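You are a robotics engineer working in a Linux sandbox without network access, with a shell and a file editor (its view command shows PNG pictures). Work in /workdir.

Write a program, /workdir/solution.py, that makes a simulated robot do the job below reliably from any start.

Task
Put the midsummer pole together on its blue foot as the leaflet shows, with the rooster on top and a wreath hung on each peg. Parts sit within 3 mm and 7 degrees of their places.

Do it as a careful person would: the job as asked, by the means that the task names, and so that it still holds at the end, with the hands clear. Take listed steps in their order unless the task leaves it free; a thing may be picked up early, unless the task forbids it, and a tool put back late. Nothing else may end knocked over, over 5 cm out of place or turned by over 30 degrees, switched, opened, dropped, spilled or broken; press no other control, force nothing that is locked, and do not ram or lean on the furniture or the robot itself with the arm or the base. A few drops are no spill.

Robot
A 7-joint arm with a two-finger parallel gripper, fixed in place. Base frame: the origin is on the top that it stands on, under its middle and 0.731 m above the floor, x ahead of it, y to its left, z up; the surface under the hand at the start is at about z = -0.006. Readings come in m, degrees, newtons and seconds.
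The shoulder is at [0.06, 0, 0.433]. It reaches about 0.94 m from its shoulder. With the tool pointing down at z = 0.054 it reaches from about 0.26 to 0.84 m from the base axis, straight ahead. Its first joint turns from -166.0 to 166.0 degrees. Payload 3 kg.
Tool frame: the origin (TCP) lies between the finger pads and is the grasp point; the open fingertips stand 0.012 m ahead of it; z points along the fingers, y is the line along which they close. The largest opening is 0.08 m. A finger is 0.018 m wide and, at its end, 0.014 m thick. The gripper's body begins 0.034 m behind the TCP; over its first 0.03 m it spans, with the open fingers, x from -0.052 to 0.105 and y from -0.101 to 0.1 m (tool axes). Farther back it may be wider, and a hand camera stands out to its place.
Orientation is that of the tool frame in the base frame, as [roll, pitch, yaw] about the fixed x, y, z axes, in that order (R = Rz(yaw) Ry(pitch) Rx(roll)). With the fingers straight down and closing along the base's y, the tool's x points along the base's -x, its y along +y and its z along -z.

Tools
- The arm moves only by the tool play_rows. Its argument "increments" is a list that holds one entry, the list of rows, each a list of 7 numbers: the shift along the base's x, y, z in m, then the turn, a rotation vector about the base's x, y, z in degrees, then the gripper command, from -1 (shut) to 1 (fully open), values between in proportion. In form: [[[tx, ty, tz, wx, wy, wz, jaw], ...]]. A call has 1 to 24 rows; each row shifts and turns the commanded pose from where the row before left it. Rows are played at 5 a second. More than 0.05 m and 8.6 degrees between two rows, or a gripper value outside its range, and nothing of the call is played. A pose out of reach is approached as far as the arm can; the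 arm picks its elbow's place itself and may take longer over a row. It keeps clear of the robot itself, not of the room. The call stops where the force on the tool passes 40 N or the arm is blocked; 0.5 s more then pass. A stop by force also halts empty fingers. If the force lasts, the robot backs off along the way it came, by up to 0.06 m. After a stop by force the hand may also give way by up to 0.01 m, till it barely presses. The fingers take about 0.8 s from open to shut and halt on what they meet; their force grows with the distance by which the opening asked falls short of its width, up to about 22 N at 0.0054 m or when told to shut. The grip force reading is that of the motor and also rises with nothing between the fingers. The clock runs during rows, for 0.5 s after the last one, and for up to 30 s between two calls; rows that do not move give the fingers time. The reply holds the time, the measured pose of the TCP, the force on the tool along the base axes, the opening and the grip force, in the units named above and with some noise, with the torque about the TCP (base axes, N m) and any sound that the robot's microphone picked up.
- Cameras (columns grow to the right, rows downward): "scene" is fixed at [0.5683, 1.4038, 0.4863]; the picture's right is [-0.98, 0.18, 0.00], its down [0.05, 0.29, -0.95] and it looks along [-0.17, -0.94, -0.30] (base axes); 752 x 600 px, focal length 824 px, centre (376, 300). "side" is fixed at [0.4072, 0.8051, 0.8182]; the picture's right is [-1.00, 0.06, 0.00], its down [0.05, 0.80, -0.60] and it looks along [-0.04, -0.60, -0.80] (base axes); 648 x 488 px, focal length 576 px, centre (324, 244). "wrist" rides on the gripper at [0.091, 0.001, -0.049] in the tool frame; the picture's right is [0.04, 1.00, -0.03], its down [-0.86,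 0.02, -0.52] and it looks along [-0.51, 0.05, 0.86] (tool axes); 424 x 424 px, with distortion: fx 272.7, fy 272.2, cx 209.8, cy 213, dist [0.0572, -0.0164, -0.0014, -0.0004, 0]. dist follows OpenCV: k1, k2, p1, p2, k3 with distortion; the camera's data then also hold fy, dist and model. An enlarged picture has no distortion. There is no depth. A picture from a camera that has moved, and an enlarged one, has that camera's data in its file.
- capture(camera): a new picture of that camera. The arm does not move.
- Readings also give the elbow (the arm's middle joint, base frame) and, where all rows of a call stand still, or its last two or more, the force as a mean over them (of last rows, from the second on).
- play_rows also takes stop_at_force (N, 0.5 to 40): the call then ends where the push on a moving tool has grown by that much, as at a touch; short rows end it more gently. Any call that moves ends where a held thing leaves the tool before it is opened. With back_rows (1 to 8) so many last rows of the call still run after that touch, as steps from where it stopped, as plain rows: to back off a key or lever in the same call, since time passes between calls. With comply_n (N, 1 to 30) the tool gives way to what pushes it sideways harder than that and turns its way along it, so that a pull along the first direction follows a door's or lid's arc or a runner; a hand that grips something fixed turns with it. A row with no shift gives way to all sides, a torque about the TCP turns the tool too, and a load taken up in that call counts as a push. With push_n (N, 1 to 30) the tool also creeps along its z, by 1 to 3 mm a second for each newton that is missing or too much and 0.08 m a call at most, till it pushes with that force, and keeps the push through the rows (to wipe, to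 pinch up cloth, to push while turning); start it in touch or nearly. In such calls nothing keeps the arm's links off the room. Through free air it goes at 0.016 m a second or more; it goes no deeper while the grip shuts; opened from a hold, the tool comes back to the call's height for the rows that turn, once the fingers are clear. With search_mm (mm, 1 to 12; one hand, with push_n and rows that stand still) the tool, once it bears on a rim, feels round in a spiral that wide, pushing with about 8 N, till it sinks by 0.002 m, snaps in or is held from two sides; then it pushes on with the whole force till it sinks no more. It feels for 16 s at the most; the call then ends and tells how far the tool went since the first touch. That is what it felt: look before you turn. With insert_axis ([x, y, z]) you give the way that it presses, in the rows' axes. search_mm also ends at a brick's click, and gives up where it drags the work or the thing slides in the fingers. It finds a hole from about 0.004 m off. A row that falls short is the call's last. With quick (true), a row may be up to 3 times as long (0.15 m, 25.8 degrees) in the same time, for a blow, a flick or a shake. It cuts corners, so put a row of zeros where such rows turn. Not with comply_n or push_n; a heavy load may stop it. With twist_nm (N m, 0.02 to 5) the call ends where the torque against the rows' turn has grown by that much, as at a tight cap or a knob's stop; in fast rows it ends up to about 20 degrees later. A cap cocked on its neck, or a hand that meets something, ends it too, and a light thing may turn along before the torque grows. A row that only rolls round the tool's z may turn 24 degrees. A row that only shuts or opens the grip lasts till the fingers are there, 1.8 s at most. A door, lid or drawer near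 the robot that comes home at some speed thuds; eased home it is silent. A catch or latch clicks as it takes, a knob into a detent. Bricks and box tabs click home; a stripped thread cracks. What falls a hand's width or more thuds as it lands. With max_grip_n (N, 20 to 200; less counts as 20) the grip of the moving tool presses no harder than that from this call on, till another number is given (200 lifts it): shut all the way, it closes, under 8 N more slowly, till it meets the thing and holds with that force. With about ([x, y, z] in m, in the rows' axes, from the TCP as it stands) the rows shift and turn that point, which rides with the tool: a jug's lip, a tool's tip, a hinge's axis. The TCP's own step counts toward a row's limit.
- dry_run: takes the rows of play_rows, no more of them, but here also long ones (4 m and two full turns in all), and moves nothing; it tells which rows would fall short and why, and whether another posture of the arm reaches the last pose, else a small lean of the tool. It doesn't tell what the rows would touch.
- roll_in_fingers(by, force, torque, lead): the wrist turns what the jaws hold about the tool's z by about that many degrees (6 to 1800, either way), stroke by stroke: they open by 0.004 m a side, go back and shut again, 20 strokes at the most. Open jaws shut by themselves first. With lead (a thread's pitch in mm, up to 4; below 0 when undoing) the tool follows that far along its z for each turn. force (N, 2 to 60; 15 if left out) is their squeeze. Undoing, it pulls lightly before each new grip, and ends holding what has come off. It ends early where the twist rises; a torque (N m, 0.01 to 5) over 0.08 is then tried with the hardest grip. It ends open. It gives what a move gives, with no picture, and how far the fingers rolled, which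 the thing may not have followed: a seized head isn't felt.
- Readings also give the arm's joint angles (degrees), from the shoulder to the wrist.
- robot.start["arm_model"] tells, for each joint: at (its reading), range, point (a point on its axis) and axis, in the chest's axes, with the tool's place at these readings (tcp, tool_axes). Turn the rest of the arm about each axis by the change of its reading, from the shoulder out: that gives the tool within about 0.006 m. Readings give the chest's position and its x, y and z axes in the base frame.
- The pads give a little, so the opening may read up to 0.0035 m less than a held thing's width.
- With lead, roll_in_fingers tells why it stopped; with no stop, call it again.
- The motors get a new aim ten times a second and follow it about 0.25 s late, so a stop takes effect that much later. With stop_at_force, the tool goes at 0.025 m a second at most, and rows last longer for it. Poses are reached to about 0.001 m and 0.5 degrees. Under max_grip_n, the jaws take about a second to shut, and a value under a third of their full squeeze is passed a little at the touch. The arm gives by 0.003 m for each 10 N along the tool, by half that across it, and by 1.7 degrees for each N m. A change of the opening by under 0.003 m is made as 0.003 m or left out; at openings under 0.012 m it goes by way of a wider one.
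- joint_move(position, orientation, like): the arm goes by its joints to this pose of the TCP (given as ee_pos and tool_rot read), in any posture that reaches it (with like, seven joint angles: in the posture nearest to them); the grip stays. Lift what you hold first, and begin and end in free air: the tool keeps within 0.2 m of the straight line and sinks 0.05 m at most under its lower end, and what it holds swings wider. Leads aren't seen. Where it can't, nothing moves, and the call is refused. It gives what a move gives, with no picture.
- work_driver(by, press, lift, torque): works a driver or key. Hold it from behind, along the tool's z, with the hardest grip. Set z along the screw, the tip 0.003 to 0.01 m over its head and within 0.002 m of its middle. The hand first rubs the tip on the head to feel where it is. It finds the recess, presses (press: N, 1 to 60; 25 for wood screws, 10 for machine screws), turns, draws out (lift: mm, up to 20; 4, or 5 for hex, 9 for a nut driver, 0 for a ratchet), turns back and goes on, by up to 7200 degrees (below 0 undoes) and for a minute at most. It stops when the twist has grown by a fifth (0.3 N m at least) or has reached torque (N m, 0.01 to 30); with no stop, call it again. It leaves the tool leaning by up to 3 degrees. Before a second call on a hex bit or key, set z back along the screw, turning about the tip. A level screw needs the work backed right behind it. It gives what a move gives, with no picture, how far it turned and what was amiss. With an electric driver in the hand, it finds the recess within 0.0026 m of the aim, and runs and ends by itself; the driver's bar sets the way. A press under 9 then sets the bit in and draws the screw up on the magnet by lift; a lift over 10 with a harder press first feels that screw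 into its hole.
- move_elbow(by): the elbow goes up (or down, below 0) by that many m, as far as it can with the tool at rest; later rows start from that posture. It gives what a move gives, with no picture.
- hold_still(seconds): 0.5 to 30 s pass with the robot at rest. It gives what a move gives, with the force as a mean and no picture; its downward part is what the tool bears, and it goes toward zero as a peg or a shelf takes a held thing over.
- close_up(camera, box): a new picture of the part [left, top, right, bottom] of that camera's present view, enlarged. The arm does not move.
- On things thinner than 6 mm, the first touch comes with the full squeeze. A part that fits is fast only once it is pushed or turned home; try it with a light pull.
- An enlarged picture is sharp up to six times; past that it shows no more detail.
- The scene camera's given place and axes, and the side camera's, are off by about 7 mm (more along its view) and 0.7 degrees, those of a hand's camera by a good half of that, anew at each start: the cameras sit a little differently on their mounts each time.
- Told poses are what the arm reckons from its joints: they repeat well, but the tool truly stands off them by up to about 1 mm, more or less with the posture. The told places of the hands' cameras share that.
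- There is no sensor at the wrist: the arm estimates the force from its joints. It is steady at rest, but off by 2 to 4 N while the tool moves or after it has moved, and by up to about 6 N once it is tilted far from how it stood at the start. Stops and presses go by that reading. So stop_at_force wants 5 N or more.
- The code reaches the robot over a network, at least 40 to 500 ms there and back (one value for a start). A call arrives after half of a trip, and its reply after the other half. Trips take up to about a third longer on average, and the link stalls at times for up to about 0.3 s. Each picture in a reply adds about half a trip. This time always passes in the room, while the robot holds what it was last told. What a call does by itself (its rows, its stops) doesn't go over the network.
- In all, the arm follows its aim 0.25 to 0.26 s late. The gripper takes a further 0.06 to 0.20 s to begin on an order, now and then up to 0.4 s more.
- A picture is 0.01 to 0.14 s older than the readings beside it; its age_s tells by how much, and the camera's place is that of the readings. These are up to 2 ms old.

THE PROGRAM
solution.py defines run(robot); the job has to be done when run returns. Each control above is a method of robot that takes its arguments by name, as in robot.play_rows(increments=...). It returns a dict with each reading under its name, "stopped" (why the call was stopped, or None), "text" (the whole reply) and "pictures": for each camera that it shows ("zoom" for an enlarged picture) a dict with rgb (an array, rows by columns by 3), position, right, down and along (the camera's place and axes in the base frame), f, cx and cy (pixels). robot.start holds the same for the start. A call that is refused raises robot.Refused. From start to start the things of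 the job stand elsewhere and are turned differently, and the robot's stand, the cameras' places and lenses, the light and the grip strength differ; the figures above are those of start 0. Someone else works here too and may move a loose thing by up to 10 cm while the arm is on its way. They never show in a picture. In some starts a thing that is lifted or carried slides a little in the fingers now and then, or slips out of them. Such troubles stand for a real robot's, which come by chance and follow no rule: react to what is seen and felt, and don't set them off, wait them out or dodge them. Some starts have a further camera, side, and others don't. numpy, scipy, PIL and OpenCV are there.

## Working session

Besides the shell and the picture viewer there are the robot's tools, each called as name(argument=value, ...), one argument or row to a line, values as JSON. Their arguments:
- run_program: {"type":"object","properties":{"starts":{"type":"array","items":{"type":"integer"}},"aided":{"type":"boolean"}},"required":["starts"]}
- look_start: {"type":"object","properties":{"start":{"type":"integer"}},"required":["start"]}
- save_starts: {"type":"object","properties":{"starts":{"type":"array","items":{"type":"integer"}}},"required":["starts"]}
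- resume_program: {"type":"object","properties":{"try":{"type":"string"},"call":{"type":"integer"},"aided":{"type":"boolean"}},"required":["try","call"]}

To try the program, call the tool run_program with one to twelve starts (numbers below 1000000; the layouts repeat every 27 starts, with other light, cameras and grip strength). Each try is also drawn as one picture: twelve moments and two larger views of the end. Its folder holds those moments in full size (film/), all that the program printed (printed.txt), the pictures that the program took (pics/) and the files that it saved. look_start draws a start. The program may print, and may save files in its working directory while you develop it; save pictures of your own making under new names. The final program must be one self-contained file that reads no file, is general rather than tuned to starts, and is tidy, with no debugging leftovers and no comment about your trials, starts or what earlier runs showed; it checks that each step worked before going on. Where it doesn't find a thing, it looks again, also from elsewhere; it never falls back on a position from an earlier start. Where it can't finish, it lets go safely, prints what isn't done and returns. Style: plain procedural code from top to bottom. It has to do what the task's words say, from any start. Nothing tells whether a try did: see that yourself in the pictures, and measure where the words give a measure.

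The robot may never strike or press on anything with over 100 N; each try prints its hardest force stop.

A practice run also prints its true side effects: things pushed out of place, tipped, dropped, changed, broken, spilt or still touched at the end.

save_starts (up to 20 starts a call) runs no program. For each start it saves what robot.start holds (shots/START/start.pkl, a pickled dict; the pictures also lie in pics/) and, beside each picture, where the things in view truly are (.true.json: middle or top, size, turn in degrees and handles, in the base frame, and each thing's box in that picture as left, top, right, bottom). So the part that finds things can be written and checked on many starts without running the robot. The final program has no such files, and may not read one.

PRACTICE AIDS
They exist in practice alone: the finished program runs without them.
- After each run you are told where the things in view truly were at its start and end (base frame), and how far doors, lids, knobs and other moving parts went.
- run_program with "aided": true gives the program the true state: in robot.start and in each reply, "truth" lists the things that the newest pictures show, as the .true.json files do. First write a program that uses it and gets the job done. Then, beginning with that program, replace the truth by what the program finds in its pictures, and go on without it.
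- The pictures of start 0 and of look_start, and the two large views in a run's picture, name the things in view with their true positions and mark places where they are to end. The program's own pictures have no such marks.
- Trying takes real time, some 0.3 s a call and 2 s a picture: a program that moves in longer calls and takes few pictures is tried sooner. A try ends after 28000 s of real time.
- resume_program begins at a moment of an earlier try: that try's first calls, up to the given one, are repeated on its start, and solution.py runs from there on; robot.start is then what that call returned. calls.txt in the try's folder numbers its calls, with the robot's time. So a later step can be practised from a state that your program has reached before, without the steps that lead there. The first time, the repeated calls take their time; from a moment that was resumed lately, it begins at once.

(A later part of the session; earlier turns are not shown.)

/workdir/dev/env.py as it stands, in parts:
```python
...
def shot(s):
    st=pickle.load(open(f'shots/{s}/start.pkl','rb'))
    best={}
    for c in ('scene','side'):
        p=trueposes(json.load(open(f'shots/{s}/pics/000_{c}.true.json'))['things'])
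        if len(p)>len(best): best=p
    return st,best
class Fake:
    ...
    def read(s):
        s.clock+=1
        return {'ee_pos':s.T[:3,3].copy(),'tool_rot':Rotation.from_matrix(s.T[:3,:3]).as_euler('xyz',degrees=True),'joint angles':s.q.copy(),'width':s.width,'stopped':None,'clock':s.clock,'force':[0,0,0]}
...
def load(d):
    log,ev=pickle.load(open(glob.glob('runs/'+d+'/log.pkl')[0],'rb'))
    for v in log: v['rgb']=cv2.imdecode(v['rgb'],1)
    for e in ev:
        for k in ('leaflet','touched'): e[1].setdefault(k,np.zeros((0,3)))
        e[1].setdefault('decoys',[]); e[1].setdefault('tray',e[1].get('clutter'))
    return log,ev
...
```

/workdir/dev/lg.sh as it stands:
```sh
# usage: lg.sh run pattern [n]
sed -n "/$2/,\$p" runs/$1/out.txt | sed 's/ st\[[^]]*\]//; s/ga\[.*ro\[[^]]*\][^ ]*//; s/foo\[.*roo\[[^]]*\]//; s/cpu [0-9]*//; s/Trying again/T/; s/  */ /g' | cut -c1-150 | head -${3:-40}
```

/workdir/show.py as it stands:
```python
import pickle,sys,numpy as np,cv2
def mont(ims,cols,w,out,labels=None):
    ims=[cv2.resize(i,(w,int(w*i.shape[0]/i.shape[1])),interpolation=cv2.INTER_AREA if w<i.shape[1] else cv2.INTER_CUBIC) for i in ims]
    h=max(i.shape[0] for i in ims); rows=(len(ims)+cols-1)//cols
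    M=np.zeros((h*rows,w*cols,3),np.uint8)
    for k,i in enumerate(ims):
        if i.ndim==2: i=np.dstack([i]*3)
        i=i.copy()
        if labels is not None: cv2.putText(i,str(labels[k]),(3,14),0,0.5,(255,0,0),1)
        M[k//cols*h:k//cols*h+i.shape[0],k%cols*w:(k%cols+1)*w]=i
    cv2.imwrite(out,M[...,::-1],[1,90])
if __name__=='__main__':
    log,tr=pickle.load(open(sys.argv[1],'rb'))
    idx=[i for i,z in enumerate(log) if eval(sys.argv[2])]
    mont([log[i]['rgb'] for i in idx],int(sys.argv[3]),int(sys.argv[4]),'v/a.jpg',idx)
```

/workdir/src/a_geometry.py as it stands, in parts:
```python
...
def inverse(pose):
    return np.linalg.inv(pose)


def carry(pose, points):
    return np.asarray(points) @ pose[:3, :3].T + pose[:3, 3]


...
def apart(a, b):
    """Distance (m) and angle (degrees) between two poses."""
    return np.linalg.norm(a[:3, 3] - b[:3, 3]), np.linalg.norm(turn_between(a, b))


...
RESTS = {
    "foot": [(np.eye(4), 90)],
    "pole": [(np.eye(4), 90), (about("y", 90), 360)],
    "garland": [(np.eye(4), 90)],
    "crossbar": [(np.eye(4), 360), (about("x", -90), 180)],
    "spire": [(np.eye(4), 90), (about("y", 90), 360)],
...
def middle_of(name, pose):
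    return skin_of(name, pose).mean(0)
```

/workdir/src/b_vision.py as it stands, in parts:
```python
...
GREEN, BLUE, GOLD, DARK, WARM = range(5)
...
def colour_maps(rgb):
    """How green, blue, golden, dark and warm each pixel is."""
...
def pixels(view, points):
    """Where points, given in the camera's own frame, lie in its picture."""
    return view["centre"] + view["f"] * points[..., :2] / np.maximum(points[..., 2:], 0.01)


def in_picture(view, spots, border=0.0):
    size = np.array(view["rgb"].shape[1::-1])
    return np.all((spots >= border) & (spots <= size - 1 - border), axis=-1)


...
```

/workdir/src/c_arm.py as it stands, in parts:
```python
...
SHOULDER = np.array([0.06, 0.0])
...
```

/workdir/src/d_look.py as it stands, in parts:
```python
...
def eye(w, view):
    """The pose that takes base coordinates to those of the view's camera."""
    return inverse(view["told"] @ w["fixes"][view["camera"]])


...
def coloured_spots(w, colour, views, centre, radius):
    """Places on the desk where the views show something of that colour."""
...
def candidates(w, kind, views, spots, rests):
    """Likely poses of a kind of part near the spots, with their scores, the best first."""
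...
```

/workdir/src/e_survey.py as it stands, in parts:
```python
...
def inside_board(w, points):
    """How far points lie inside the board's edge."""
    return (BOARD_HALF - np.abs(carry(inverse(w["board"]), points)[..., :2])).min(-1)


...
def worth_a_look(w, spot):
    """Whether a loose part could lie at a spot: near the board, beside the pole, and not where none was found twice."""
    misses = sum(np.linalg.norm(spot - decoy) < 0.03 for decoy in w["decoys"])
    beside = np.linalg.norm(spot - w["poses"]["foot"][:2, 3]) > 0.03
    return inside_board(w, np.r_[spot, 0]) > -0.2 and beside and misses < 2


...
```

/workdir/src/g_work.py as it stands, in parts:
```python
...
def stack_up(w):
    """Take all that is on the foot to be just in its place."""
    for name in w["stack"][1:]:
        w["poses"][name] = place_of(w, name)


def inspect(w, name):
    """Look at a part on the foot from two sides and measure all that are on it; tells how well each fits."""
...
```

View /workdir/v/a.jpg

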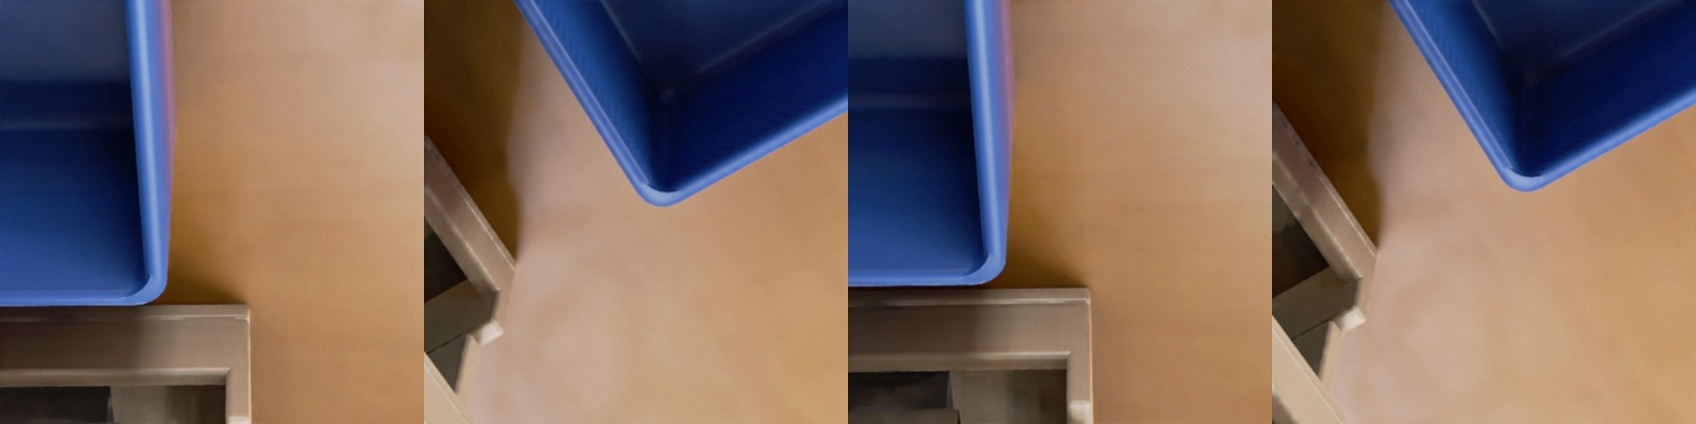

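```bash
cd /workdir && ls show.py && cat > dev/t13.py <<'EOF'
exec(open('dev/env.py').read())
log,ev=load('033_start2729')
n=0
for i,e in enumerate(ev):
    if e[0]=='recognise':
        n+=1
        if n not in (1,2,12,19): continue
        w=e[1]; w['robot']=Fake(shot(2)[0]); vs=[log[k] for k in e[2][0]]
        sp=coloured_spots(w,GOLD,vs,w['board'][:2,3],0.48)
        print(i,len(sp),len(w['decoys']),[tuple((s*1000).round().astype(int).tolist()) for s in sp if worth_a_look(w,s)])
        print([(round(float(sc),2),(middle_of('rooster',p)[:2]*1000).round().tolist(),int(1000*inside_board(w,p[:3,3]))) for sc,p in candidates(w,'rooster',vs,[s for s in sp if worth_a_look(w,s)],RESTS['rooster'][:1])[:5]])
        if n==1: cv2.imwrite('v/a.jpg',np.vstack([np.hstack([v['rgb'] for v in vs[k:k+4]]) for k in (3,7)])[...,::-1])
EOF
python3 - < dev/t13.py
```

```text
show.py
1 30 0 [(780, 300), (76, 124), (128, 112), (72, 176), (868, -132), (172, 112), (848, 48), (684, -140), (748, 368), (884, 56), (640, -132), (172, 172), (788, 40), (452, -128), (164, -64), (344, -104), (576, -16), (316, -128), (116, 336), (704, -36), (144, 316), (508, -12), (524, -104), (404, -4), (632, 200), (288, -60), (208, -124), (752, 232), (248, 252), (144, -164)]
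[(0.34, [629.0, 200.0], 17), (0.17, [771.0, 287.0], -77), (0.15, [869.0, 72.0], -121), (0.15, [870.0, 71.0], -123)]
51 30 0 [(188, 4), (776, 304), (792, 44), (152, 84), (232, -12), (100, 136), (72, 168), (552, -20), (592, -24), (420, -4), (756, -56), (332, -64), (92, 272), (704, -28), (176, -124), (316, -112), (216, -100), (628, 204), (260, 424), (504, 332), (420, 228), (388, 352), (312, 248), (756, 220), (520, 228), (40, 440)]
[(0.35, [628.0, 199.0], 18), (0.18, [274.0, 413.0], -175), (0.17, [776.0, 292.0], -83), (0.15, [415.0, 3.0], -6), (0.15, [534.0, -5.0], -6)]
91 30 2 [(196, 4), (400, 0), (512, -16), (144, 96), (320, -8), (176, 96), (156, 136), (712, -32), (580, -24), (80, 276), (832, 56), (904, 60), (832, -16), (796, 36), (932, 8), (676, 352), (700, 308), (756, 232), (628, 200), (488, 352), (760, 180), (124, 412), (132, 384), (64, 128), (316, 248), (372, 356)]
[(0.38, [628.0, 200.0], 17), (0.21, [416.0, 4.0], -5), (0.18, [511.0, -6.0], -9), (0.04, [54.0, 260.0], -140)]
119 30 2 [(188, -12), (400, 0), (512, -16), (304, -16), (144, 96), (176, 96), (272, -8), (156, 136), (164, 168), (716, -32), (576, -20), (88, 280), (832, 56), (892, 64), (796, 36), (836, -16), (928, 8), (680, 352), (148, 236), (700, 308), (756, 232), (640, 356), (628, 200), (492, 352), (480, 328), (64, 128), (760, 180), (132, 384)]
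[(0.38, [628.0, 200.0], 17), (0.2, [414.0, 4.0], -5), (0.18, [514.0, -6.0], -8), (0.04, [50.0, 263.0], -144)]
```

View /workdir/v/a.jpg

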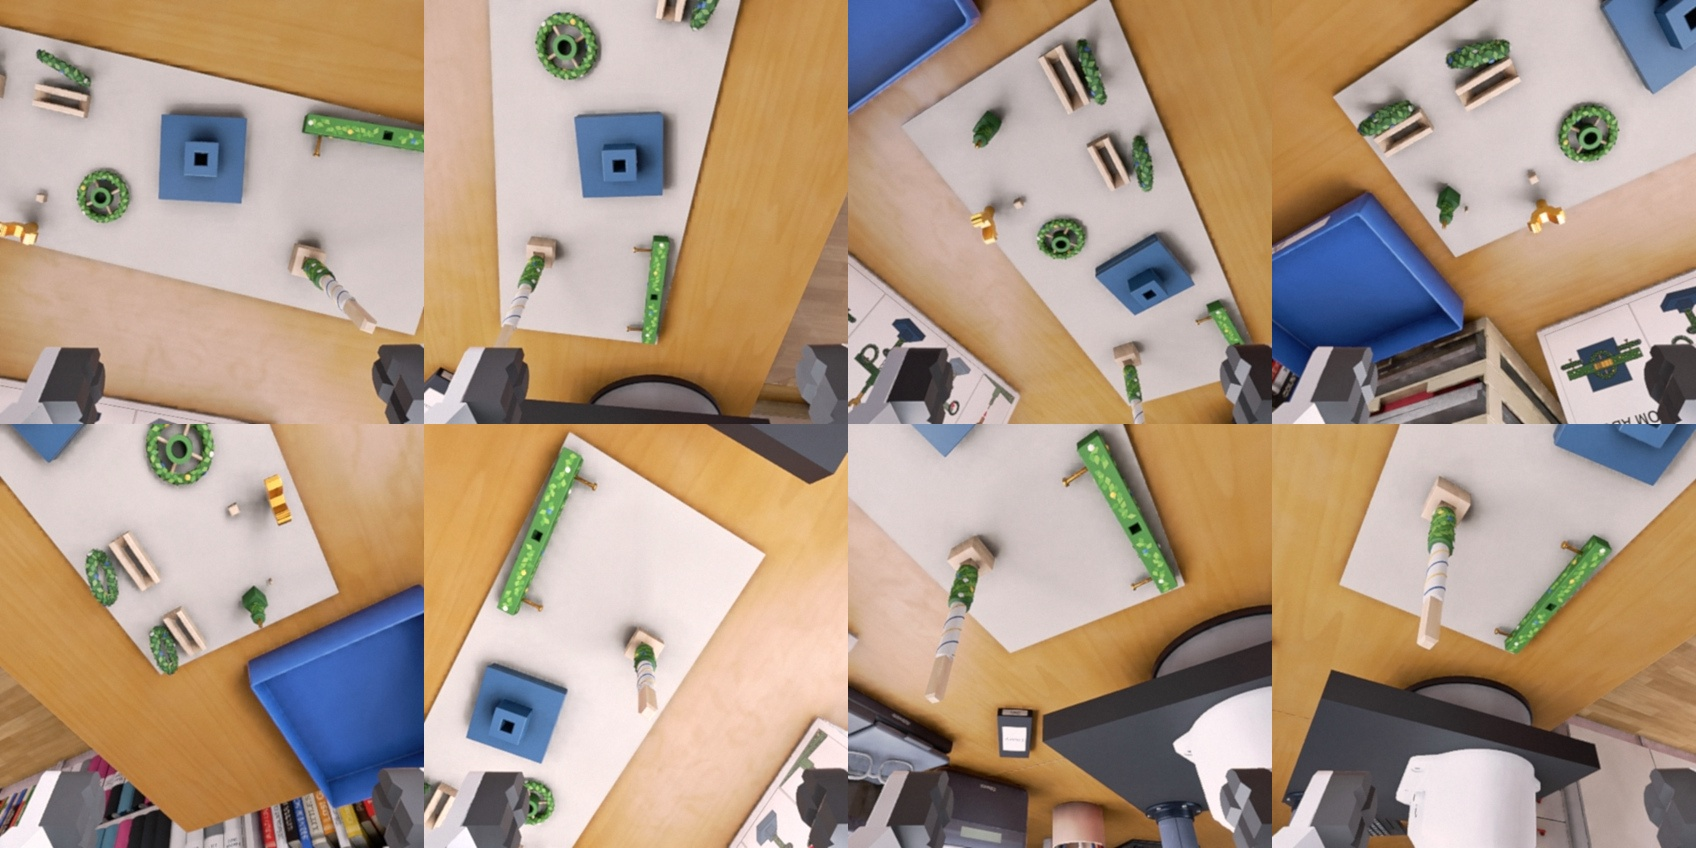

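```bash
cd /workdir && cat > dev/t29.py <<'EOF'
exec(open('dev/env.py').read())
def spots2(w, colour, views, centre, radius):
    ticks = np.arange(-radius, radius, 0.004)
    grid = np.stack(np.meshgrid(centre[0] + ticks, centre[1] + ticks), axis=-1)
    best = np.zeros(grid.shape[:2], np.float32)
    grain, heights = (8, [0.018]) if colour == BLUE else (2, [0.008, 0.028, 0.05])
    maps=[cv2.morphologyEx(colour_maps(view["rgb"])[..., colour], cv2.MORPH_TOPHAT, np.ones((15*grain+1,)*2)) for view in views]
    for height in heights:
        points = np.dstack([grid, np.full(best.shape, w["ground"] + height)])
        total, count = np.zeros_like(best), np.zeros_like(best)
        for view,m in zip(views,maps):
            spots = pixels(view, carry(eye(w, view), points)).astype(np.float32)
            total += cv2.remap(m, spots, None, cv2.INTER_LINEAR)
            count += in_picture(view, spots)
        agreed = (total / np.maximum(count, min(2, len(views)))) ** 2
        spot, surround = (cv2.GaussianBlur(agreed, (0, 0), size) for size in (grain, 5 * grain))
        best = np.maximum(best, spot - 0.7 * surround)
    best = cv2.GaussianBlur(best, (0, 0), 0.75 * grain)
    reach = np.linalg.norm(grid - SHOULDER, axis=2)
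    peaks = (best == cv2.dilate(best, np.ones((11, 11)))) & (best > 0.005) & (reach > 0.12) & (reach < 0.88)
    o=np.argsort(-best[peaks])
    return grid[peaks][o],best[peaks][o]
st=shot(2)[0]
seen=set()
for d in sorted(glob.glob('runs/0[23]*_start*'))[::-1]:
    s=d.split('start')[1]
    if s in seen or not os.path.exists(d+'/log.pkl'): continue
    try: log,ev=load(d[5:])
    except Exception: continue
    r=[e for e in ev if e[0]=='recognise']
    f=[e for e in ev if e[0] in('refit',) and e[2][0]=='rooster']
    if not r or not f or 'board' not in r[0][1]: continue
    seen.add(s)
    w=r[0][1]; w['robot']=Fake(st); vs=[log[k] for k in r[0][2][0]]
    t=f[0][2][1][:2,3] if s!='2729' else np.array([.629,.199])
    a=np.array([x for x in coloured_spots(w,GOLD,vs,w['board'][:2,3],0.48) if worth_a_look(w,x)]+[(9,9)])
    b,v=spots2(w,GOLD,vs,w['board'][:2,3],0.48); k=[worth_a_look(w,x) for x in b]; b,v=b[k],v[k]
    da,db=np.linalg.norm(a-t,axis=1),np.linalg.norm(b-t,axis=1)
    c=candidates(w,'rooster',vs,b[:12],RESTS['rooster'][:1])
    good=[sc for sc,p in c if np.linalg.norm(p[:2,3]-t)<0.015]; bad=[sc for sc,p in c if np.linalg.norm(p[:2,3]-t)>=0.015]
    print(s,'old',da.argmin(),int(1000*da.min()),'new',db.argmin(),int(1000*db.min()),'%.3f'%v[db.argmin()],'score %.2f vs %.2f'%(max(good+[0]),max(bad+[0])))
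EOF
python3 - < dev/t29.py
python3 -c "
import cv2,numpy as np
ims=[cv2.imread('runs/033_start2724/film/'+f) for f in ('03_195s.png','04_305s.png')]
cv2.imwrite('v/a.jpg',np.hstack(ims))"; grep -n "" runs/033_start2724/calls.txt | awk -F'[ :]+' '{print}' | grep -E " (28[0-9]|29[0-9]|30[0-7])\.[0-9]" | cut -c1-220
```

```text
2729 old 24 2 new 0 2 0.109 score 0.34 vs 0.17
2728 old 2 2 new 3 2 0.073 score 0.20 vs 0.00
2727 old 0 1 new 0 1 0.200 score 0.53 vs 0.07
2726 old 0 2 new 0 2 0.239 score 0.49 vs 0.16
2725 old 0 1 new 0 1 0.155 score 0.46 vs 0.00
2723 old 13 2 new 3 2 0.142 score 0.40 vs 0.20
2722 old 0 3 new 0 3 0.230 score 0.53 vs 0.00
2721 old 0 1 new 0 1 0.110 score 0.34 vs 0.00
2720 old 0 3 new 0 3 0.269 score 0.55 vs 0.20
2719 old 0 1 new 0 1 0.106 score 0.31 vs 0.00
2718 old 0 1 new 0 1 0.323 score 0.60 vs 0.00
2717 old 0 1 new 0 1 0.345 score 0.61 vs 0.00
2716 old 0 5 new 0 5 0.260 score 0.40 vs 0.00
2715 old 0 3 new 0 3 0.284 score 0.60 vs 0.00
2713 old 0 0 new 0 0 0.213 score 0.50 vs 0.00
2712 old 0 4 new 0 4 0.196 score 0.44 vs 0.00
2711 old 0 1 new 0 1 0.294 score 0.54 vs 0.00
2710 old 0 2 new 0 2 0.239 score 0.51 vs 0.00
2709 old 0 5 new 0 1 0.246 score 0.41 vs 0.16
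4 old 0 4 new 0 4 0.201 score 0.55 vs 0.00
2707 old 0 4 new 0 2 0.307 score 0.55 vs 0.16
2706 old 0 4 new 0 4 0.351 score 0.37 vs 0.10
14 old 0 1 new 0 1 0.228 score 0.57 vs 0.00
2708 old 0 3 new 0 3 0.347 score 0.64 vs 0.17
2704 old 0 3 new 0 3 0.375 score 0.69 vs 0.00
2703 old 0 1 new 0 1 0.222 score 0.42 vs 0.00
2702 old 0 3 new 0 3 0.280 score 0.51 vs 0.00
2705 old 0 1 new 0 1 0.173 score 0.42 vs 0.00
2701 old 3 2 new 2 2 0.217 score 0.33 vs 0.21
2700 old 0 3 new 0 3 0.105 score 0.33 vs 0.00
9 old 0 3 new 0 1 0.208 score 0.37 vs 0.00
5 old 0 3 new 0 1 0.163 score 0.45 vs 0.00
11 old 0 1 new 0 1 0.177 score 0.40 vs 0.00
0 old 1 2 new 0 2 0.192 score 0.44 vs 0.16
3 old 0 2 new 0 2 0.342 score 0.57 vs 0.17
21 old 0 2 new 0 2 0.275 score 0.61 vs 0.00
26 old 1 2 new 0 2 0.342 score 0.62 vs 0.19
25 old 0 1 new 0 1 0.288 score 0.57 vs 0.00
24 old 0 7 new 0 2 0.156 score 0.33 vs 0.00
23 old 0 2 new 0 2 0.303 score 0.59 vs 0.00
22 old 0 2 new 0 3 0.099 score 0.33 vs 0.00
19 old 0 1 new 1 1 0.111 score 0.35 vs 0.00
17 old 0 3 new 0 3 0.212 score 0.49 vs 0.00
20 old 0 0 new 0 0 0.220 score 0.58 vs 0.00
18 old 0 2 new 0 2 0.196 score 0.55 vs 0.00
16 old 0 5 new 0 5 0.313 score 0.50 vs 0.21
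15 old 0 1 new 0 1 0.207 score 0.50 vs 0.00
192:192 283.5 s play_rows
193:193 284.6 s play_rows
194:194 285.7 s play_rows
195:195 288.2 s play_rows
196:196 292.1 s play_rows
197:197 294.2 s play_rows
198:198 296.0 s joint_move
199:199 297.5 s joint_move
200:200 298.9 s joint_move
201:201 300.7 s play_rows
202:202 300.9 s close_up
203:203 301.2 s close_up
204:204 303.3 s joint_move
205:205 304.9 s joint_move
206:206 306.6 s joint_move
207:207 306.8 s close_up
208:208 307.1 s close_up
```

View /workdir/v/a.jpg

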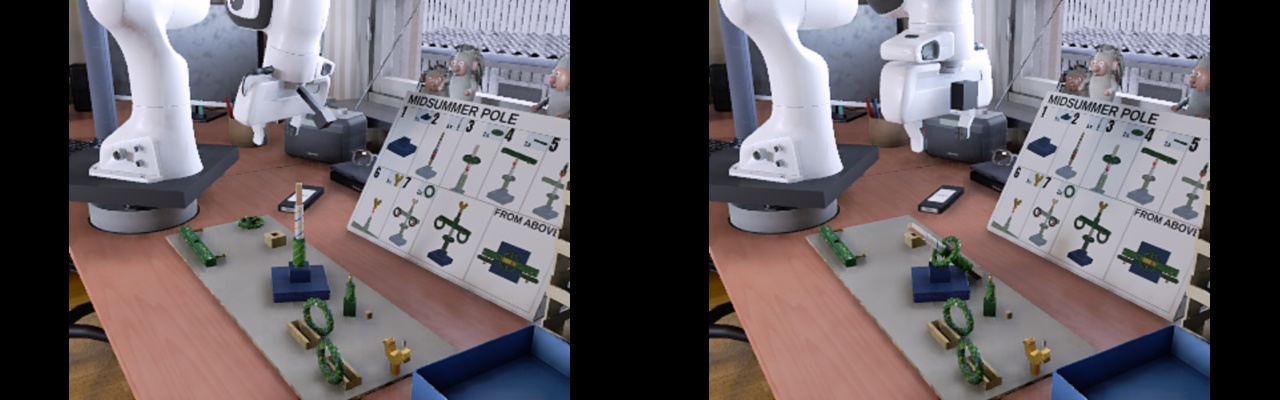

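```bash
cd /workdir && grep -A1 -h "left the tool" runs/0[123]*/out.txt | grep -v "^--" | sed 's/; the commanded.*one//' | paste - - | cut -c1-170 | awk '{$1="";print}' | tail -45; echo; bash dev/lg.sh 033_start2723 "picked, width" 200 | sed -n '/locate spire/,$p' | head -70
```

```text
 272.4 stopped in row 7: the held thing left the tool [0.4, -1.2, -0.1] short -102.9 the crossbar slipped out of the fingers
 569.0 stopped in row 4: the held thing left the tool [0.2, 2.6, -1.2] short -83.3 the first wreath slipped out of the fingers
 223.8 the held thing left the tool [-0.4, 0.2, 1.5] [-32.3 74.6 228.6] Trying again: the garland slipped out of the fingers.
 336.3 stopped in row 7: the held thing left the tool [1.7, -1.4, 1.1] [ 59.8 -237.7 -105.1] Trying again: the crossbar slipped out of the fingers.
 555.6 stopped in row 8: the held thing left the tool [-0.5, -0.5, -0.7] [ 127.5 -246.9 -121.6] Trying again: the spire slipped out of the fingers.
 115.2 stopped in row 9: the held thing left the tool [2.1, -1.7, -0.9] [122.7 72.2 33.2] Trying again: the pole slipped out of the fingers.
 870.6 the held thing left the tool [-1.8, -2.4, -0.3] [-187.1 25.9 98.6] Trying again: the second wreath slipped out of the fingers.
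 329.0 stopped in row 5: the held thing left the tool [0.2, -1.4, 0.3] [ 142.6 -2.4 -114.3] Trying again: the crossbar slipped out of the fingers.
 590.3 stopped in row 10: the held thing left the tool [0.7, -1.5, 0.8] [300. -25.1 -97.3] Trying again: the spire slipped out of the fingers.
 551.2 stopped in row 9: the held thing left the tool [-1.1, -0.1, -1.4] [ 86.6 -181. -159.3] Trying again: the rooster slipped out of the fingers.
 530.0 the held thing left the tool [0.7, -0.8, 0.3] [ 15.4 173.1 -29.2] Trying again: the rooster slipped out of the fingers.
 371.8 the held thing left the tool [1.8, 0.2, 0.1] [ 6.3 -139.5 -81.8] Trying again: the crossbar slipped out of the fingers.
 618.4 stopped in row 5: the held thing left the tool [-0.4, 0.3, -0.8] [ 63.3 147.6 -87.4] Trying again: the first wreath slipped out of the fingers.
 402.7 stopped in row 8: the held thing left the tool [-0.7, 0.7, -1.4] [ 164.1 64.6 -110.3] Trying again: the crossbar slipped out of the fingers.
 509.1 stopped in row 10: the held thing left the tool [0.0, 0.0, -1.3] [ 165.4 60.3 -101.8] Trying again: the crossbar slipped out of the fingers.
 660.2 stopped in row 13: the held thing left the tool [0.0, 0.2, -0.5] [-184. -53.6 -108.4] Trying again: the spire slipped out of the fingers.
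 843.9 the held thing left the tool [0.2, -0.4, 0.5] Trying again: a move fell short (the held thing left the tool).
 locate spire [ 314.71 -223.45 12.85] [0.65 0.66] up 0.01 low 0.5 cpu 3 stop 458.5 the held thing left the tool [2.3, 0.1, -1.9] [-124.9 -131.4 -30. ]
 again: the crossbar slipped out of the fingers. stop 404.6 the held thing left the tool [0.2, 1.4, -0.7] [ 97.6 17.6 106.6]
 again: the spire slipped out of the fingers. stop 292.1 stopped in row 17: the held thing left the tool [0.5, -0.7, 0.9] [ 0.5 0.1 12.4]
 again: the garland slipped out of the fingers.

[368] locate spire [ 322.64 -151.66 25.91] [0.68 0.68] up 1.00 low -0.1 
[368] plan 3.5 h207 t0 h207 t0 [-6. 0. 45.5] 
[394] picked, width 11.0 [ 322.84 -151.02 75.33]
 SOUND 404.6 thud
 stop 404.6 the held thing left the tool; the commanded pose is now the measured one [0.2, 1.4, -0.7] [ 97.6 17.6 106.6]
T: the spire slipped out of the fingers.
[431] recognise True 
[444] locate spire [ 370.82 -124.26 25.74] [0.69 0.71] up 1.00 low -0.3 
[444] plan 8.8 h259 t30 h177 t30 [ 0.39 -0.22 47.23] 
[480] picked, width 11.1 [ 370.77 -123.41 75.71]
[486] e44 grip [ 0.6 0.1 -0.8] [-0.2 -0.2 0.7] 1 [0.81 0.72] [0.82 0.75] at [ 30.5 -16.7 38.3]
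[491] e46 grip [ 0.2 -0.3 1. ] [0.2 1.1 0. ] 31 [0.76 0.54] [0.86 0.79] at [-0.1 0.7 22.8]
 stop 505.0 stopped in row 7: [0.3, -0.1, 0.3] [ 0.5 -0.9 0.2]
[519] e47 inspect spire err [ 378.52 -230.79 182.92] ga[0.66 0.72]0.4/1 cr[0.76 0.74]0.3/1 sp[0.72 0.67]0.4/0
[528] locate rooster [ 506.56 -354.81 26.62] [0.54 0.6 ] up 1.00 low -0.2 
[528] plan 0.7 h227 t15 h116 t15 [-1.04 0. 27.86] 
[534] again [ 506.97 -354.8 27.2 ] [0.54 0.59 0.72]
[539] again [ 506.86 -354.66 27.57] [0.53 0.58 0.73 0.69]
[546] picked, width 12.0 [ 506.76 -354.25 76.57]
[550] e53 grip [-0.7 0.1 -0.4] [ 0.1 -0.8 -0.1] 31 [0.62 0.61] [0.74 0.68] at [ 1.1 -35.2 32.9]
[559] e55 grip [-0.3 -0.2 0. ] [ 0. -0.2 0.4] 31 [0.62 0.54] [0.76 0.76] at [-0.2 0. 17.6]
 stop 572.6 stopped in row 9: [0.3, 0.1, 0.6] [ 0.4 -0.1 0.7]
[586] e56 inspect rooster err [ 378.05 -231.43 234.17] 
[596] locate first wreath [ 488.03 -471.66 28.72] [0.71 0.71] up 0.01 low -0.8 
[596] plan 8.0 h15 t-1 h306 t-45 [27.35 15.22 0. ] 
[626] picked, width 8.5 [ 487.72 -471.64 78.08]
[629] e62 grip [-0.4 1.1 0.4] [ 0.1 -0.3 -2.3] 1 [0.74] [0.79] at [ 5.2 -34.9 6.5]
[635] e64 grip [-0.3 0. -0.2] [0.1 0. 0.1] 1 [0.77] [0.75] at [ -2. -24.2 5.3]
[639] e66 grip [ 0.9 -0.3 -0.3] [0.2 0.4 0.5] 1 [0.76] [0.78] at [ -1. -23.6 5.3]
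[662] e67 inspect first wreath err [ 387.56 -301.26 131.29] fi[0.73 0.71]2.7/0
[670] e68 inspect rooster err [ 378.96 -241.29 232.33] fi[0.74 0.77]2.3/1
[670] regrip h298 t-4 [ 0. -0. 28.] 
T: the rooster did not sit well.
[684] e70 grip [ 2.3 0.4 -4. ] [-0.2 -0.4 -1. ] 31 [0.58 0.66] [0.76 0.66] at [-2.3 34.6 37.6]
[684] e72 grip [0. 0. 0.] [0. 0. 0.] 31 [0.59 0.66] [0.76 0.67] at [-2.3 34.6 37.6]
[695] e74 grip [-0.5 -0.1 0.7] [ 0.1 -0.1 0.5] 31 [0.63 0.65] [0.76 0.69] at [ 0.2 -1.6 18. ]
[701] e76 grip [0. 0. 0.] [ 0. -0.1 0.1] 31 [0.63 0.67] [0.76 0.67] at [ 0.3 -0.6 17.5]
 stop 710.3 stopped in row 8: [1.3, 1.7, -0.6] [-0.2 -0.6 15.6]
[712] e78 grip [-0.6 -0.1 0.1] [0.1 0.2 0.1] 31 [0.62 0.68] [0.74 0.69] at [ 1.3 0.6 17.3]
 stop 720.4 stopped in row 8: [2.1, 1.4, -0.6] [-0.7 -0.8 15. ]
[722] e80 grip [0.5 0.1 0.1] [-0.1 -0.4 -0.1] 31 [0.65 0.63] [0.78 0.65] at [-0.6 -0.1 16.8]
 stop 730.5 stopped in row 7: [0.8, -0.1, 0.6] [-0.2 -0.6 15.2]
 stop 737.0 stopped in row 7: [1.4, 1.2, 1.1] [ 0.9 0.2 15.1]
 stop 743.8 stopped in row 9: [1.1, 1.0, 0.6] [-0.3 0.1 15. ]
 stop 750.4 stopped in row 8: [0.1, 0.9, 0.9] [-0.4 -0.1 15. ]
 stop 757.1 stopped in row 8: [0.1, 0.8, 1.0] [-1. -1.3 14.9]
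 stop 763.7 stopped in row 8: [1.3, 1.7, 1.1] [-1.1 -1.1 15.1]
 stop 770.3 stopped in row 8: [0.3, 1.4, 1.2] [-0.4 -1.2 15.1]
 stop 776.8 stopped in row 7: [-0.4, 0.7, 0.7] [ 0.4 -0.5 15.1]
 stop 783.3 stopped in row 7: [1.5, 1.8, 0.5] [ 0.5 0.5 15.1]
 stop 789.9 stopped in row 8: [1.3, 0.1, 0.2] [-0.3 1.3 14.8]
 stop 794.3 stopped in row 7: [0.3, 0.0, 1.8] [-1.4 0.4 15.2]
 stop 800.8 stopped in row 8: [1.6, 1.1, 1.1] [-1.8 -0.1 15. ]
 stop 807.3 stopped in row 8: [0.7, 0.5, 0.7] [-1. -1.8 15.3]
 stop 814.0 stopped in row 9: [0.0, 1.5, 0.3] [ 0.2 -1.7 15.2]
T: the rooster did not go on.
[851] e81 inspect foot err [ 378.31 -231.22 15.04] ga[0.6 0.61]1.2/1 cr[0.38 0.48]0.8/2 sp[0. 0.]0.0/0 fi[0.68 0.74]2.5/4
[856] e83 grip [ 2.5 0. -1.2] [-0.2 -0.4 -0.2] 31 [0.59 0.5 ] [0.75 0.73] at [-2.1 36.8 32.6]
[864] e85 grip [-2.2 0.1 0.8] [0. 1.1 0.1] 31 [0.62 0.68] [0.74 0.68] at [ 1.5 0. 17.8]
[870] e87 grip [-0.4 0. 0.4] [0. 0.1 0. ] 31 [0.63 0.67] [0.74 0.67] at [ 1. 0.9 17.4]
 stop 883.5 stopped in row 8: [1.5, -0.1, 0.2] [-1. -0.6 1.2]
[896] e88 inspect rooster err [ 380.66 -241.6 233.42] 
[905] locate second wreath [ 461.34 -378.08 28.79] [0.7 0.74] up 0.01 low -0.8 
[905] plan 8.2 h354 t-14 h285 t56 [19.15 13.93 0. ] 
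[928] picked, width 9.0 [ 460.92 -378.32 78.86]
[941] e94 grip [ 1.3 0. -1. ] [0.6 1.2 0. ] 1 [0.73 0.73] [0.75 0.74] at [ 0.7 -37.9 6.3]
[947] e96 grip [0. 0. 0.1] [-0.2 -0.7 0. ] 1 [0.75 0.7 ] [0.78 0.77] at [ 0.3 -23.1 6.9]
[977] e97 inspect second wreath err [ 408.38 -170.36 136.66] se[0.7 0.77]1.0/0
[984] e98 inspect first wreath err [ 390.66 -298.28 137.7 ] se[0.68 0.61]1.4/1
[993] e99 inspect rooster err [ 382.1 -233.02 235.36] se[0.72 0.72]1.8/1
```

```bash
cd /workdir && grep -E "e(56|67|68|88|97|98|99|1[0-9][0-9]) inspect" runs/033_start2723/out.txt | cut -c1-260; grep -E "e(70|76|80|85|87) " runs/033_start2723/out.txt | cut -c1-260; tail -5 runs/033_start2723/out.txt | cut -c1-250; (echo "RUN='033'"; cat dev/t28.py) | python3 -; cat dev/t28.py dev/judge.py
```

```text
[586]   e56 inspect rooster err [ 378.05 -231.43  234.17] ga[0.73 0.64]0.6/0 cr[0.75 0.72]0.5/1 sp[0.59 0.49]0.6/1 ro[0.7  0.56]0.9/2
[662]   e67 inspect first wreath err [ 387.56 -301.26  131.29] ga[0.62 0.65]0.5/1 cr[0.65 0.71]1.2/4 sp[0.64 0.67]1.5/0 ro[0.28 0.54]3.1/2 fi[0.73 0.71]2.7/0
[670]   e68 inspect rooster err [ 378.96 -241.29  232.33] ga[0.69 0.68]0.9/1 cr[0.75 0.71]0.8/3 sp[0.46 0.55]1.1/1 ro[0.67 0.58]2.8/2 fi[0.74 0.77]2.3/1
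[896]   e88 inspect rooster err [ 380.66 -241.6   233.42] ga[0.71 0.69]0.1/1 cr[0.7  0.69]0.5/2 sp[0.57 0.57]1.2/1 fi[0.75 0.71]2.0/0 ro[0.7  0.58]1.6/2
[977]   e97 inspect second wreath err [ 408.38 -170.36  136.66] ga[0.65 0.72]0.7/1 cr[0.65 0.72]0.4/0 sp[0.71 0.6 ]0.2/1 fi[0.7 0. ]4.4/2 ro[0.41 0.58]0.6/2 se[0.7  0.77]1.0/0
[984]   e98 inspect first wreath err [ 390.66 -298.28  137.7 ] ga[0.62 0.64]0.2/1 cr[0.68 0.68]0.6/1 sp[0.71 0.7 ]0.6/0 fi[0.78 0.77]2.2/1 ro[0.31 0.36]1.4/2 se[0.68 0.61]1.4/1
[993]   e99 inspect rooster err [ 382.1  -233.02  235.36] ga[0.69 0.71]0.4/1 cr[0.68 0.72]0.8/0 sp[0.55 0.6 ]0.6/0 fi[0.75 0.76]2.6/0 ro[0.58 0.7 ]1.1/1 se[0.72 0.72]1.8/1
[1001]   e100 inspect first wreath err [ 391.22 -298.37  138.02] ga[0.61 0.66]0.3/2 cr[0.69 0.68]0.8/1 sp[0.69 0.66]0.7/0 fi[0.79 0.76]2.2/1 ro[0.29 0.34]1.7/1 se[0.67 0.62]0.9/1
[1010]   e101 inspect rooster err [ 381.95 -233.23  235.44] ga[0.69 0.72]0.3/1 cr[0.67 0.72]0.9/0 sp[0.54 0.58]0.4/1 fi[0.74 0.76]2.2/0 ro[0.58 0.69]0.8/0 se[0.74 0.72]1.7/1
[1034]   e102 inspect rooster err [ 377.18 -231.45  234.68] ga[0.71 0.67]0.4/1 cr[0.7  0.72]1.3/1 sp[0.66 0.5 ]0.9/1 fi[0.74 0.72]1.6/1 ro[0.7  0.55]0.9/1 se[0.72 0.67]1.4/1
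[684]   e70 grip [ 2.3 0.4 -4. ] [-0.2 -0.4 -1. ] 31 [0.58 0.66]  st[-1. -0.5 -0.1 0. -0.2 0.2 -0.4 -0.2 -0.5 -0.1][0.76 0.66] at [-2.3 34.6 37.6]
[701]   e76 grip [0. 0. 0.] [ 0. -0.1 0.1] 31 [0.63 0.67]  st[-0.7 -0.6 -0.8 -0.2 -0.4 0.2 -0.5 0.1 -0.1 -0.1][0.76 0.67] at [ 0.3 -0.6 17.5]
[722]   e80 grip [0.5 0.1 0.1] [-0.1 -0.4 -0.1] 31 [0.65 0.63]  st[-1.3 -0.3 -0.8 -0.1 -0.3 0.2 0.4 0.1 0.1 0. ][0.78 0.65] at [-0.6 -0.1 16.8]
[864]   e85 grip [-2.2 0.1 0.8] [0. 1.1 0.1] 31 [0.62 0.68]  st[ 1.5 0.8 0.2 -1.5 0.8 -0.3 -1. -1.1 -0.1 -0.2][0.74 0.68] at [ 1.5 0. 17.8]
[870]   e87 grip [-0.4 0.  0.4] [0. 0.1 0. ] 31 [0.63 0.67]  st[ 0.8 0.6 0.1 -1.5 0.7 -0.2 -1.1 -1.1 0. -0.2][0.74 0.67] at [ 1.  0.9 17.4]
[1010]   e101 inspect rooster err [ 381.95 -233.23  235.44] ga[0.69 0.72]0.3/1 cr[0.67 0.72]0.9/0 sp[0.54 0.58]0.4/1 fi[0.74 0.76]2.2/0 ro[0.58 0.69]0.8/0 se[0.74 0.72]1.7/1
[1010]   regrip h296 t0 [-0. -0. 28.] cpu 0
Trying again: the pole was not straight.
[1034]   e102 inspect rooster err [ 377.18 -231.45  234.68] ga[0.71 0.67]0.4/1 cr[0.7  0.72]1.3/1 sp[0.66 0.5 ]0.9/1 fi[0.74 0.72]1.6/1 ro[0.7  0.55]0.9/1 se[0.72 0.67]1.4/1
The midsummer pole is put together.
2720 [-0.1  1.9  0.8] foot-y 1.5 yaw -2 [ 0.8 -0.2 -0.2] foot-y -0.4 yaw -0 pole [ 0. -0.] bar [ 0.8 -0.1  0.1]
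2721 [-0.4 -0.7  0.1] foot-y -1.1 yaw -1 [ 1.1 -0.9  0.1] foot-y -1.8 yaw -1 pole [ 0.5 -0. ] bar [ 0.7 -0.3 -0.2]
2722 [ 0.6  0.5 -0.7] foot-y 0.1 yaw 1 [ 1.  -1.5 -0. ] foot-y -2.1 yaw 0 pole [ 0.2 -0. ] bar [ 0.4 -0.3 -0.1]
2723 [-0.1 -1.2  1.2] foot-y -0.6 yaw -0 [ 0.6  1.1 -0.8] foot-y 1.0 yaw 0 pole [-0.4  0.3] bar [-0.5 -0.3 -0.3]
2724 [-273.8  -53.8   34.3] foot-y -108.3 yaw 20 [-496.   -21.9   34.3] foot-y -207.7 yaw 1 pole [-2.  -1.1] bar [  0.   -0.  110.7]
2725 [-0.9 -2.7 -0.4] foot-y -3.2 yaw -3 [ 1.4 -0.1 -0.6] foot-y -1.5 yaw 1 pole [ 0.4 -0. ] bar [ 0.5 -0.1 -0.4]
2726 [-0.4  0.4  0.2] foot-y 0.5 yaw 0 [ 0.8 -0.6  0.9] foot-y -0.5 yaw 0 pole [ 0.2 -0. ] bar [ 0.4 -0.2  0. ]
2727 [-0.2  1.3 -0.6] foot-y 0.5 yaw -3 [ 0.1 -0.8 -0. ] foot-y -1.6 yaw -2 pole [ 0.4 -0.1] bar [ 0.4 -0.4 -0. ]
2728 [-1.6  1.1  1.3] foot-y 1.7 yaw -1 [-0.8 -1.   0.8] foot-y 0.1 yaw 0 pole [-0.3  0.1] bar [0.8 0.2 0.2]
2729 [ -16.5 -112.7 -110.5] foot-y -116.4 yaw 63 [-156.8 -207.9 -112.6] foot-y -211.6 yaw 75 pole [0.4 0.2] bar [-1.3 -0.1  0. ]
exec(open('dev/env.py').read())
for d in sorted(glob.glob('runs/%s_*'%RUN)):
    log,ev=load(d[5:]); fn,w,a,tr=[e for e in ev if e[0]=='inspect'][-1]
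    vs=[dict(v) for v in log if v['clock']>=w['reading']['clock'] and 'inspect' in v['tag']][:4]
    go_and_face=set_opening=lambda *a:None; take_view=lambda *a:vs.pop(0)
    inspect(w,a[0]); F=inverse(w['poses']['foot']); o=[]
    for n in ('first wreath','second wreath'):
        P=inverse(seat_of(w,n))@w['poses'][n]; o.append('%s foot-y %.1f yaw %.0f'%((P[:3,3]*1000).round(1),(F@w['poses'][n])[1,3]*1000+19,np.degrees(np.arctan(-P[0,2]/P[1,2]))))
    print(d[-4:],*o,'pole',turn_between(np.eye(4),F@w['poses']['pole'])[:2].round(1),'bar',turn_between(np.eye(4),F@w['poses']['crossbar']).round(1))
import sys,numpy as np
# per line: start, then x y z yaw (mm, deg) of foot pole garland crossbar spire rooster wreath wreath
def R(a): a=np.radians(a); return np.array([[np.cos(a),-np.sin(a),0],[np.sin(a),np.cos(a),0],[0,0,1]])
def wrap(a,p): return (a+p/2)%p-p/2
for l in sys.stdin:
    v=np.array(l.split(),float)
    if not len(v): continue
    T=v[1:].reshape(8,4); f=T[0]; yaw=T[3,3]-wrap(T[3,3]-f[3],90)
    loc=(T[:,:3]-f[:3])@R(yaw)
    nom=np.array([(0,0,0),(0,0,73.5),(0,0,74),(0,-11,129.5),(0,0,168.5),(-0.7,0,208),(64*np.sign(loc[6,0]),-19,114.4),(64*np.sign(loc[7,0]),-19,114.4)])
    d=np.linalg.norm(loc-nom,axis=1); a=wrap(T[:,3]-yaw,np.array([90,90,90,360,90,360,180,180]))
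    rel=(T[6:,:3]-T[3,:3])@R(T[3,3])-(nom[6:]-nom[3])
    print(int(v[0]),'mm',d[1:].round(1),'deg',a[1:].astype(int),'wreaths on bar',rel.round(1).tolist(),'OK' if d.max()<3 and abs(a).max()<7 and np.linalg.norm(rel,axis=1).max()<3 else 'OUT')
```

```bash
cd /workdir && cat runs/033_start2721/printed.txt | head; cat > dev/t13.py <<'EOF'
exec(open('dev/env.py').read())
for d in sorted(glob.glob('runs/03[23]_*')):
    if d[-4:] in('2724','2729'): continue
    log,ev=load(d[5:]); fn,w,a,tr=[e for e in ev if e[0]=='inspect'][-1]
    vs=[dict(v) for v in log if v['clock']>=w['reading']['clock'] and 'inspect' in v['tag']][:4]
    go_and_face=set_opening=lambda *a:None; take_view=lambda *a:vs.pop(0)
    seen=inspect(w,a[0]); F=inverse(w['poses']['foot'])
    real=dict(w['poses']); stack_up(w)
    print(d[-4:],a[0][:3],' '.join('%s%s'%(n[:2],((F[:3,:3]@(middle_of(n,real[n])-middle_of(n,w['poses'][n])))*1000).round(1)) for n in ('spire','rooster','first wreath','second wreath')),seen['rooster'],'%.2f'%apart(real['pole'],w['poses']['pole'])[1])
EOF
python3 - < dev/t13.py
```

```text
The midsummer pole is put together.
2709 sec sp[-0.3  0.6 -1. ] ro[0.4 0.5 0.2] fi[-1.2  1.6 -0.9] se[ 0.4 -1.6  0.1] [0.49 0.6 ] 0.16
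2710 sec sp[-1.1 -0.7 -0.4] ro[-0.7 -1.5  0.8] fi[-1.2 -1.1 -1.4] se[-0.4 -0.5  0. ] [0.59 0.75] 0.49
2711 sec sp[ 0.4 -0.1 -0.6] ro[ 0.1 -0.3  0. ] fi[-0.8 -1.5 -1. ] se[ 1.1  0.4 -0.9] [0.77 0.6 ] 0.12
2712 sec sp[-0.2 -0.9 -0.7] ro[ 0.8 -0.9  0.6] fi[-0.4 -0.6 -0.9] se[ 1.4 -0.7 -0.6] [0.56 0.62] 0.32
2713 sec sp[ 0.5 -1.5  0.6] ro[ 0.8 -1.6  0.2] fi[ 0.3  0.4 -0.7] se[ 0.4  0.3 -0.1] [0.74 0.72] 0.45
2715 sec sp[ 0.4  0.2 -0.4] ro[-0.1 -1.2  0.3] fi[ 0.4 -0.9 -0.3] se[ 1.  -0.  -0.3] [0.66 0.74] 0.30
2716 sec sp[ 0.6  1.1 -0.6] ro[0.8 0.7 0.2] fi[-1.   1.2 -1.1] se[ 0.2  1.4 -1.3] [0.42 0.48] 0.32
2717 sec sp[ 0.7  0.1 -0.5] ro[1.2 0.3 0. ] fi[ 1.7 -0.1 -1. ] se[ 1.   0.5 -0.3] [0.74 0.77] 0.32
2718 sec sp[-0.2  0.3 -0.1] ro[ 0.1 -0.1 -0. ] fi[-0.5  0.9 -0.8] se[ 0.1 -1.7 -0.5] [0.61 0.57] 0.09
2719 sec sp[-0.6 -1.6 -1.1] ro[-0.3 -1.8  0.4] fi[ 0.   0.4 -0.4] se[ 0.  -0.7 -0.5] [0.47 0.48] 0.44
2720 fir sp[ 0.  -0.  -1.3] ro[-0.1  0.2  0. ] fi[-0.3  1.5 -0.6] se[ 0.7 -0.4 -1.3] [0.51 0.56] 0.04
2721 sec sp[-0.7 -1.1 -0.6] ro[ 0.5 -2.6  0.9] fi[-0.8 -1.1 -1.1] se[ 0.7 -1.8 -0.5] [0.76 0.5 ] 0.54
2722 sec sp[-0.2 -0.7  0.2] ro[-0.5 -0.2 -0.2] fi[ 0.7  0.1 -1.3] se[ 1.1 -2.1  0. ] [0.7  0.62] 0.25
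2723 roo sp[ 1.3  0.9 -0.8] ro[ 1.5  1.4 -0. ] fi[ 0.4 -0.6 -0.1] se[ 1.   1.  -1.4] [0.7  0.55] 0.50
2725 fir sp[ 0.2 -1.2 -0.4] ro[-0.1 -1.6  0.8] fi[-1.  -3.2 -0.9] se[ 1.2 -1.5 -0.9] [0.54 0.78] 0.40
2726 fir sp[ 0.5 -0.  -0.6] ro[-0.3 -1.1  0.4] fi[-0.7  0.5 -0.7] se[ 0.5 -0.5  0.4] [0.56 0.64] 0.17
2727 sec sp[-0.4 -1.  -0.8] ro[-0.1 -1.6  0.7] fi[-0.8  0.5 -1.5] se[-0.5 -1.6 -0.1] [0.65 0.41] 0.42
2728 sec sp[ 0.3  1.4 -0.6] ro[ 0.3  1.7 -0.5] fi[-0.8  1.7  0.5] se[-0.1  0.1 -0.5] [0.6  0.44] 0.34
```

```bash
cd /workdir && sed -n '/locate first wreath/,$p' runs/033_start2725/out.txt | sed 's/ st\[[^]]*\]//; s/ga\[[^]]*\][^ ]* //; s/sp\[[^]]*\][^ ]* //; s/cpu [0-9]*//; s/Trying again/T/; s/  */ /g' | cut -c1-190
```

```text
[668] locate first wreath [ 464.13 -348.46 31.83] [0.76 0.76] up 0.00 low -0.6 
[668] plan 3.7 h350 t-1 h328 t-45 [-28.1 9.5 -0. ] 
[692] picked, width 8.5 [ 463.73 -348.67 81.87]
[699] e61 grip [-0.1 1.6 0.1] [-0.9 -0.4 -2.6] 31 [0.64] [0.74] at [ 4.3 -34.9 4.3]
[708] e63 grip [ 0.6 0.1 -0.2] [ 0.6 0.6 -0.3] 31 [0.62] [0.79] at [ -0.7 -22.2 6. ]
[714] e65 grip [ 0. -0.3 0.3] [0.6 0.4 0.4] 31 [0.63] [0.8] at [ -0.9 -23. 5.8]
[745] e66 inspect first wreath err [ 433.75 -236.18 135.8 ] cr[0.7 0.68]0.8/3 ro[0.56 0.62]1.7/1 fi[0.76 0.71]3.4/1
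[757] locate second wreath [ 508.86 -445.96 31.69] [0.68 0.72] up -0.01 low -0.8 
[757] plan 4.4 h359 t-1 h312 t56 [21.35 9.72 0. ] 
[781] picked, width 8.9 [ 508.63 -446.03 81.43]
[800] e72 grip [ 1.2 0.2 -1.2] [1.2 0.8 0.8] 1 [0.69 0.77] [0.8 0.76] at [ -0.4 -37.7 7.7]
[805] e74 grip [-0.2 -0.1 0. ] [ 0.1 -0.1 0.1] 1 [0.72 0.76] [0.78 0.75] at [ 0.4 -22.9 5.7]
[843] e75 inspect second wreath err [ 379.47 -117.9 140.35] cr[0.7 0.82]0.3/1 ro[0.63 0.71]0.8/1 fi[0.77 0. ]3.5/2 se[0.8 0.83]0.6/1
[861] e76 inspect first wreath err [ 434.04 -233.39 139.87] cr[0.7 0.79]0.3/0 ro[0.53 0.77]1.3/3 fi[0.81 0.76]2.9/2 se[0.76 0. ]1.6/2
[861] regrip h326 t-46 [-26.59 -13.15 0. ] 
[885] e78 grip [-0.3 1.4 0.6] [-1.3 0.4 -2.2] 1 [0.67] [0.79] at [ 3. -0.6 4.4]
T: the first wreath did not sit well.
[895] e80 grip [ 0.3 0.4 -0.4] [ 0.6 -0.8 -0.8] 31 [0.6] [0.71] at [ -2. -37.7 5.8]
[903] e82 grip [-0.1 -0.6 0.4] [0.6 0.7 0.7] 31 [0.62] [0.76] at [ 0.9 -23.4 6.1]
[939] e83 inspect first wreath err [ 433.4 -233.23 139.71] cr[0.73 0.79]0.2/0 ro[0.52 0.8 ]1.4/3 se[0.79 0. ]1.9/2 fi[0.75 0.8 ]2.8/1
[939] regrip h327 t-47 [-26.59 -13.15 0. ] 
[963] e85 grip [-1.3 2. -1.8] [-1.7 -1.8 -3.3] 31 [0.69] [0.79] at [ 1.2 -0.5 6.4]
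[963] e87 grip [0. 0. 0.] [0. 0. 0.] 31 [0.69] [0.79] at [ 0.9 -0.5 6.2]
T: the first wreath did not sit well.
[976] e89 grip [0.6 0.1 0.6] [-0.4 0.9 0. ] 31 [0.65] [0.72] at [ -0.1 -37.5 4.5]
[985] e91 grip [-0.2 -0.1 0. ] [ 0.2 -0.3 0.1] 31 [0.65] [0.72] at [ 2.8 -22.7 6.9]
[992] e93 grip [ 0.3 0. -0.4] [-0.1 0.4 -0.1] 31 [0.65] [0.73] at [ -1. -22.7 6.1]
[1028] e94 inspect first wreath err [ 432.07 -234.92 140.02] cr[0.71 0.76]0.3/0 ro[0.55 0.78]1.1/2 se[0.76 0. ]1.5/1 fi[0.79 0.76]2.9/3
The midsummer pole is put together.
```

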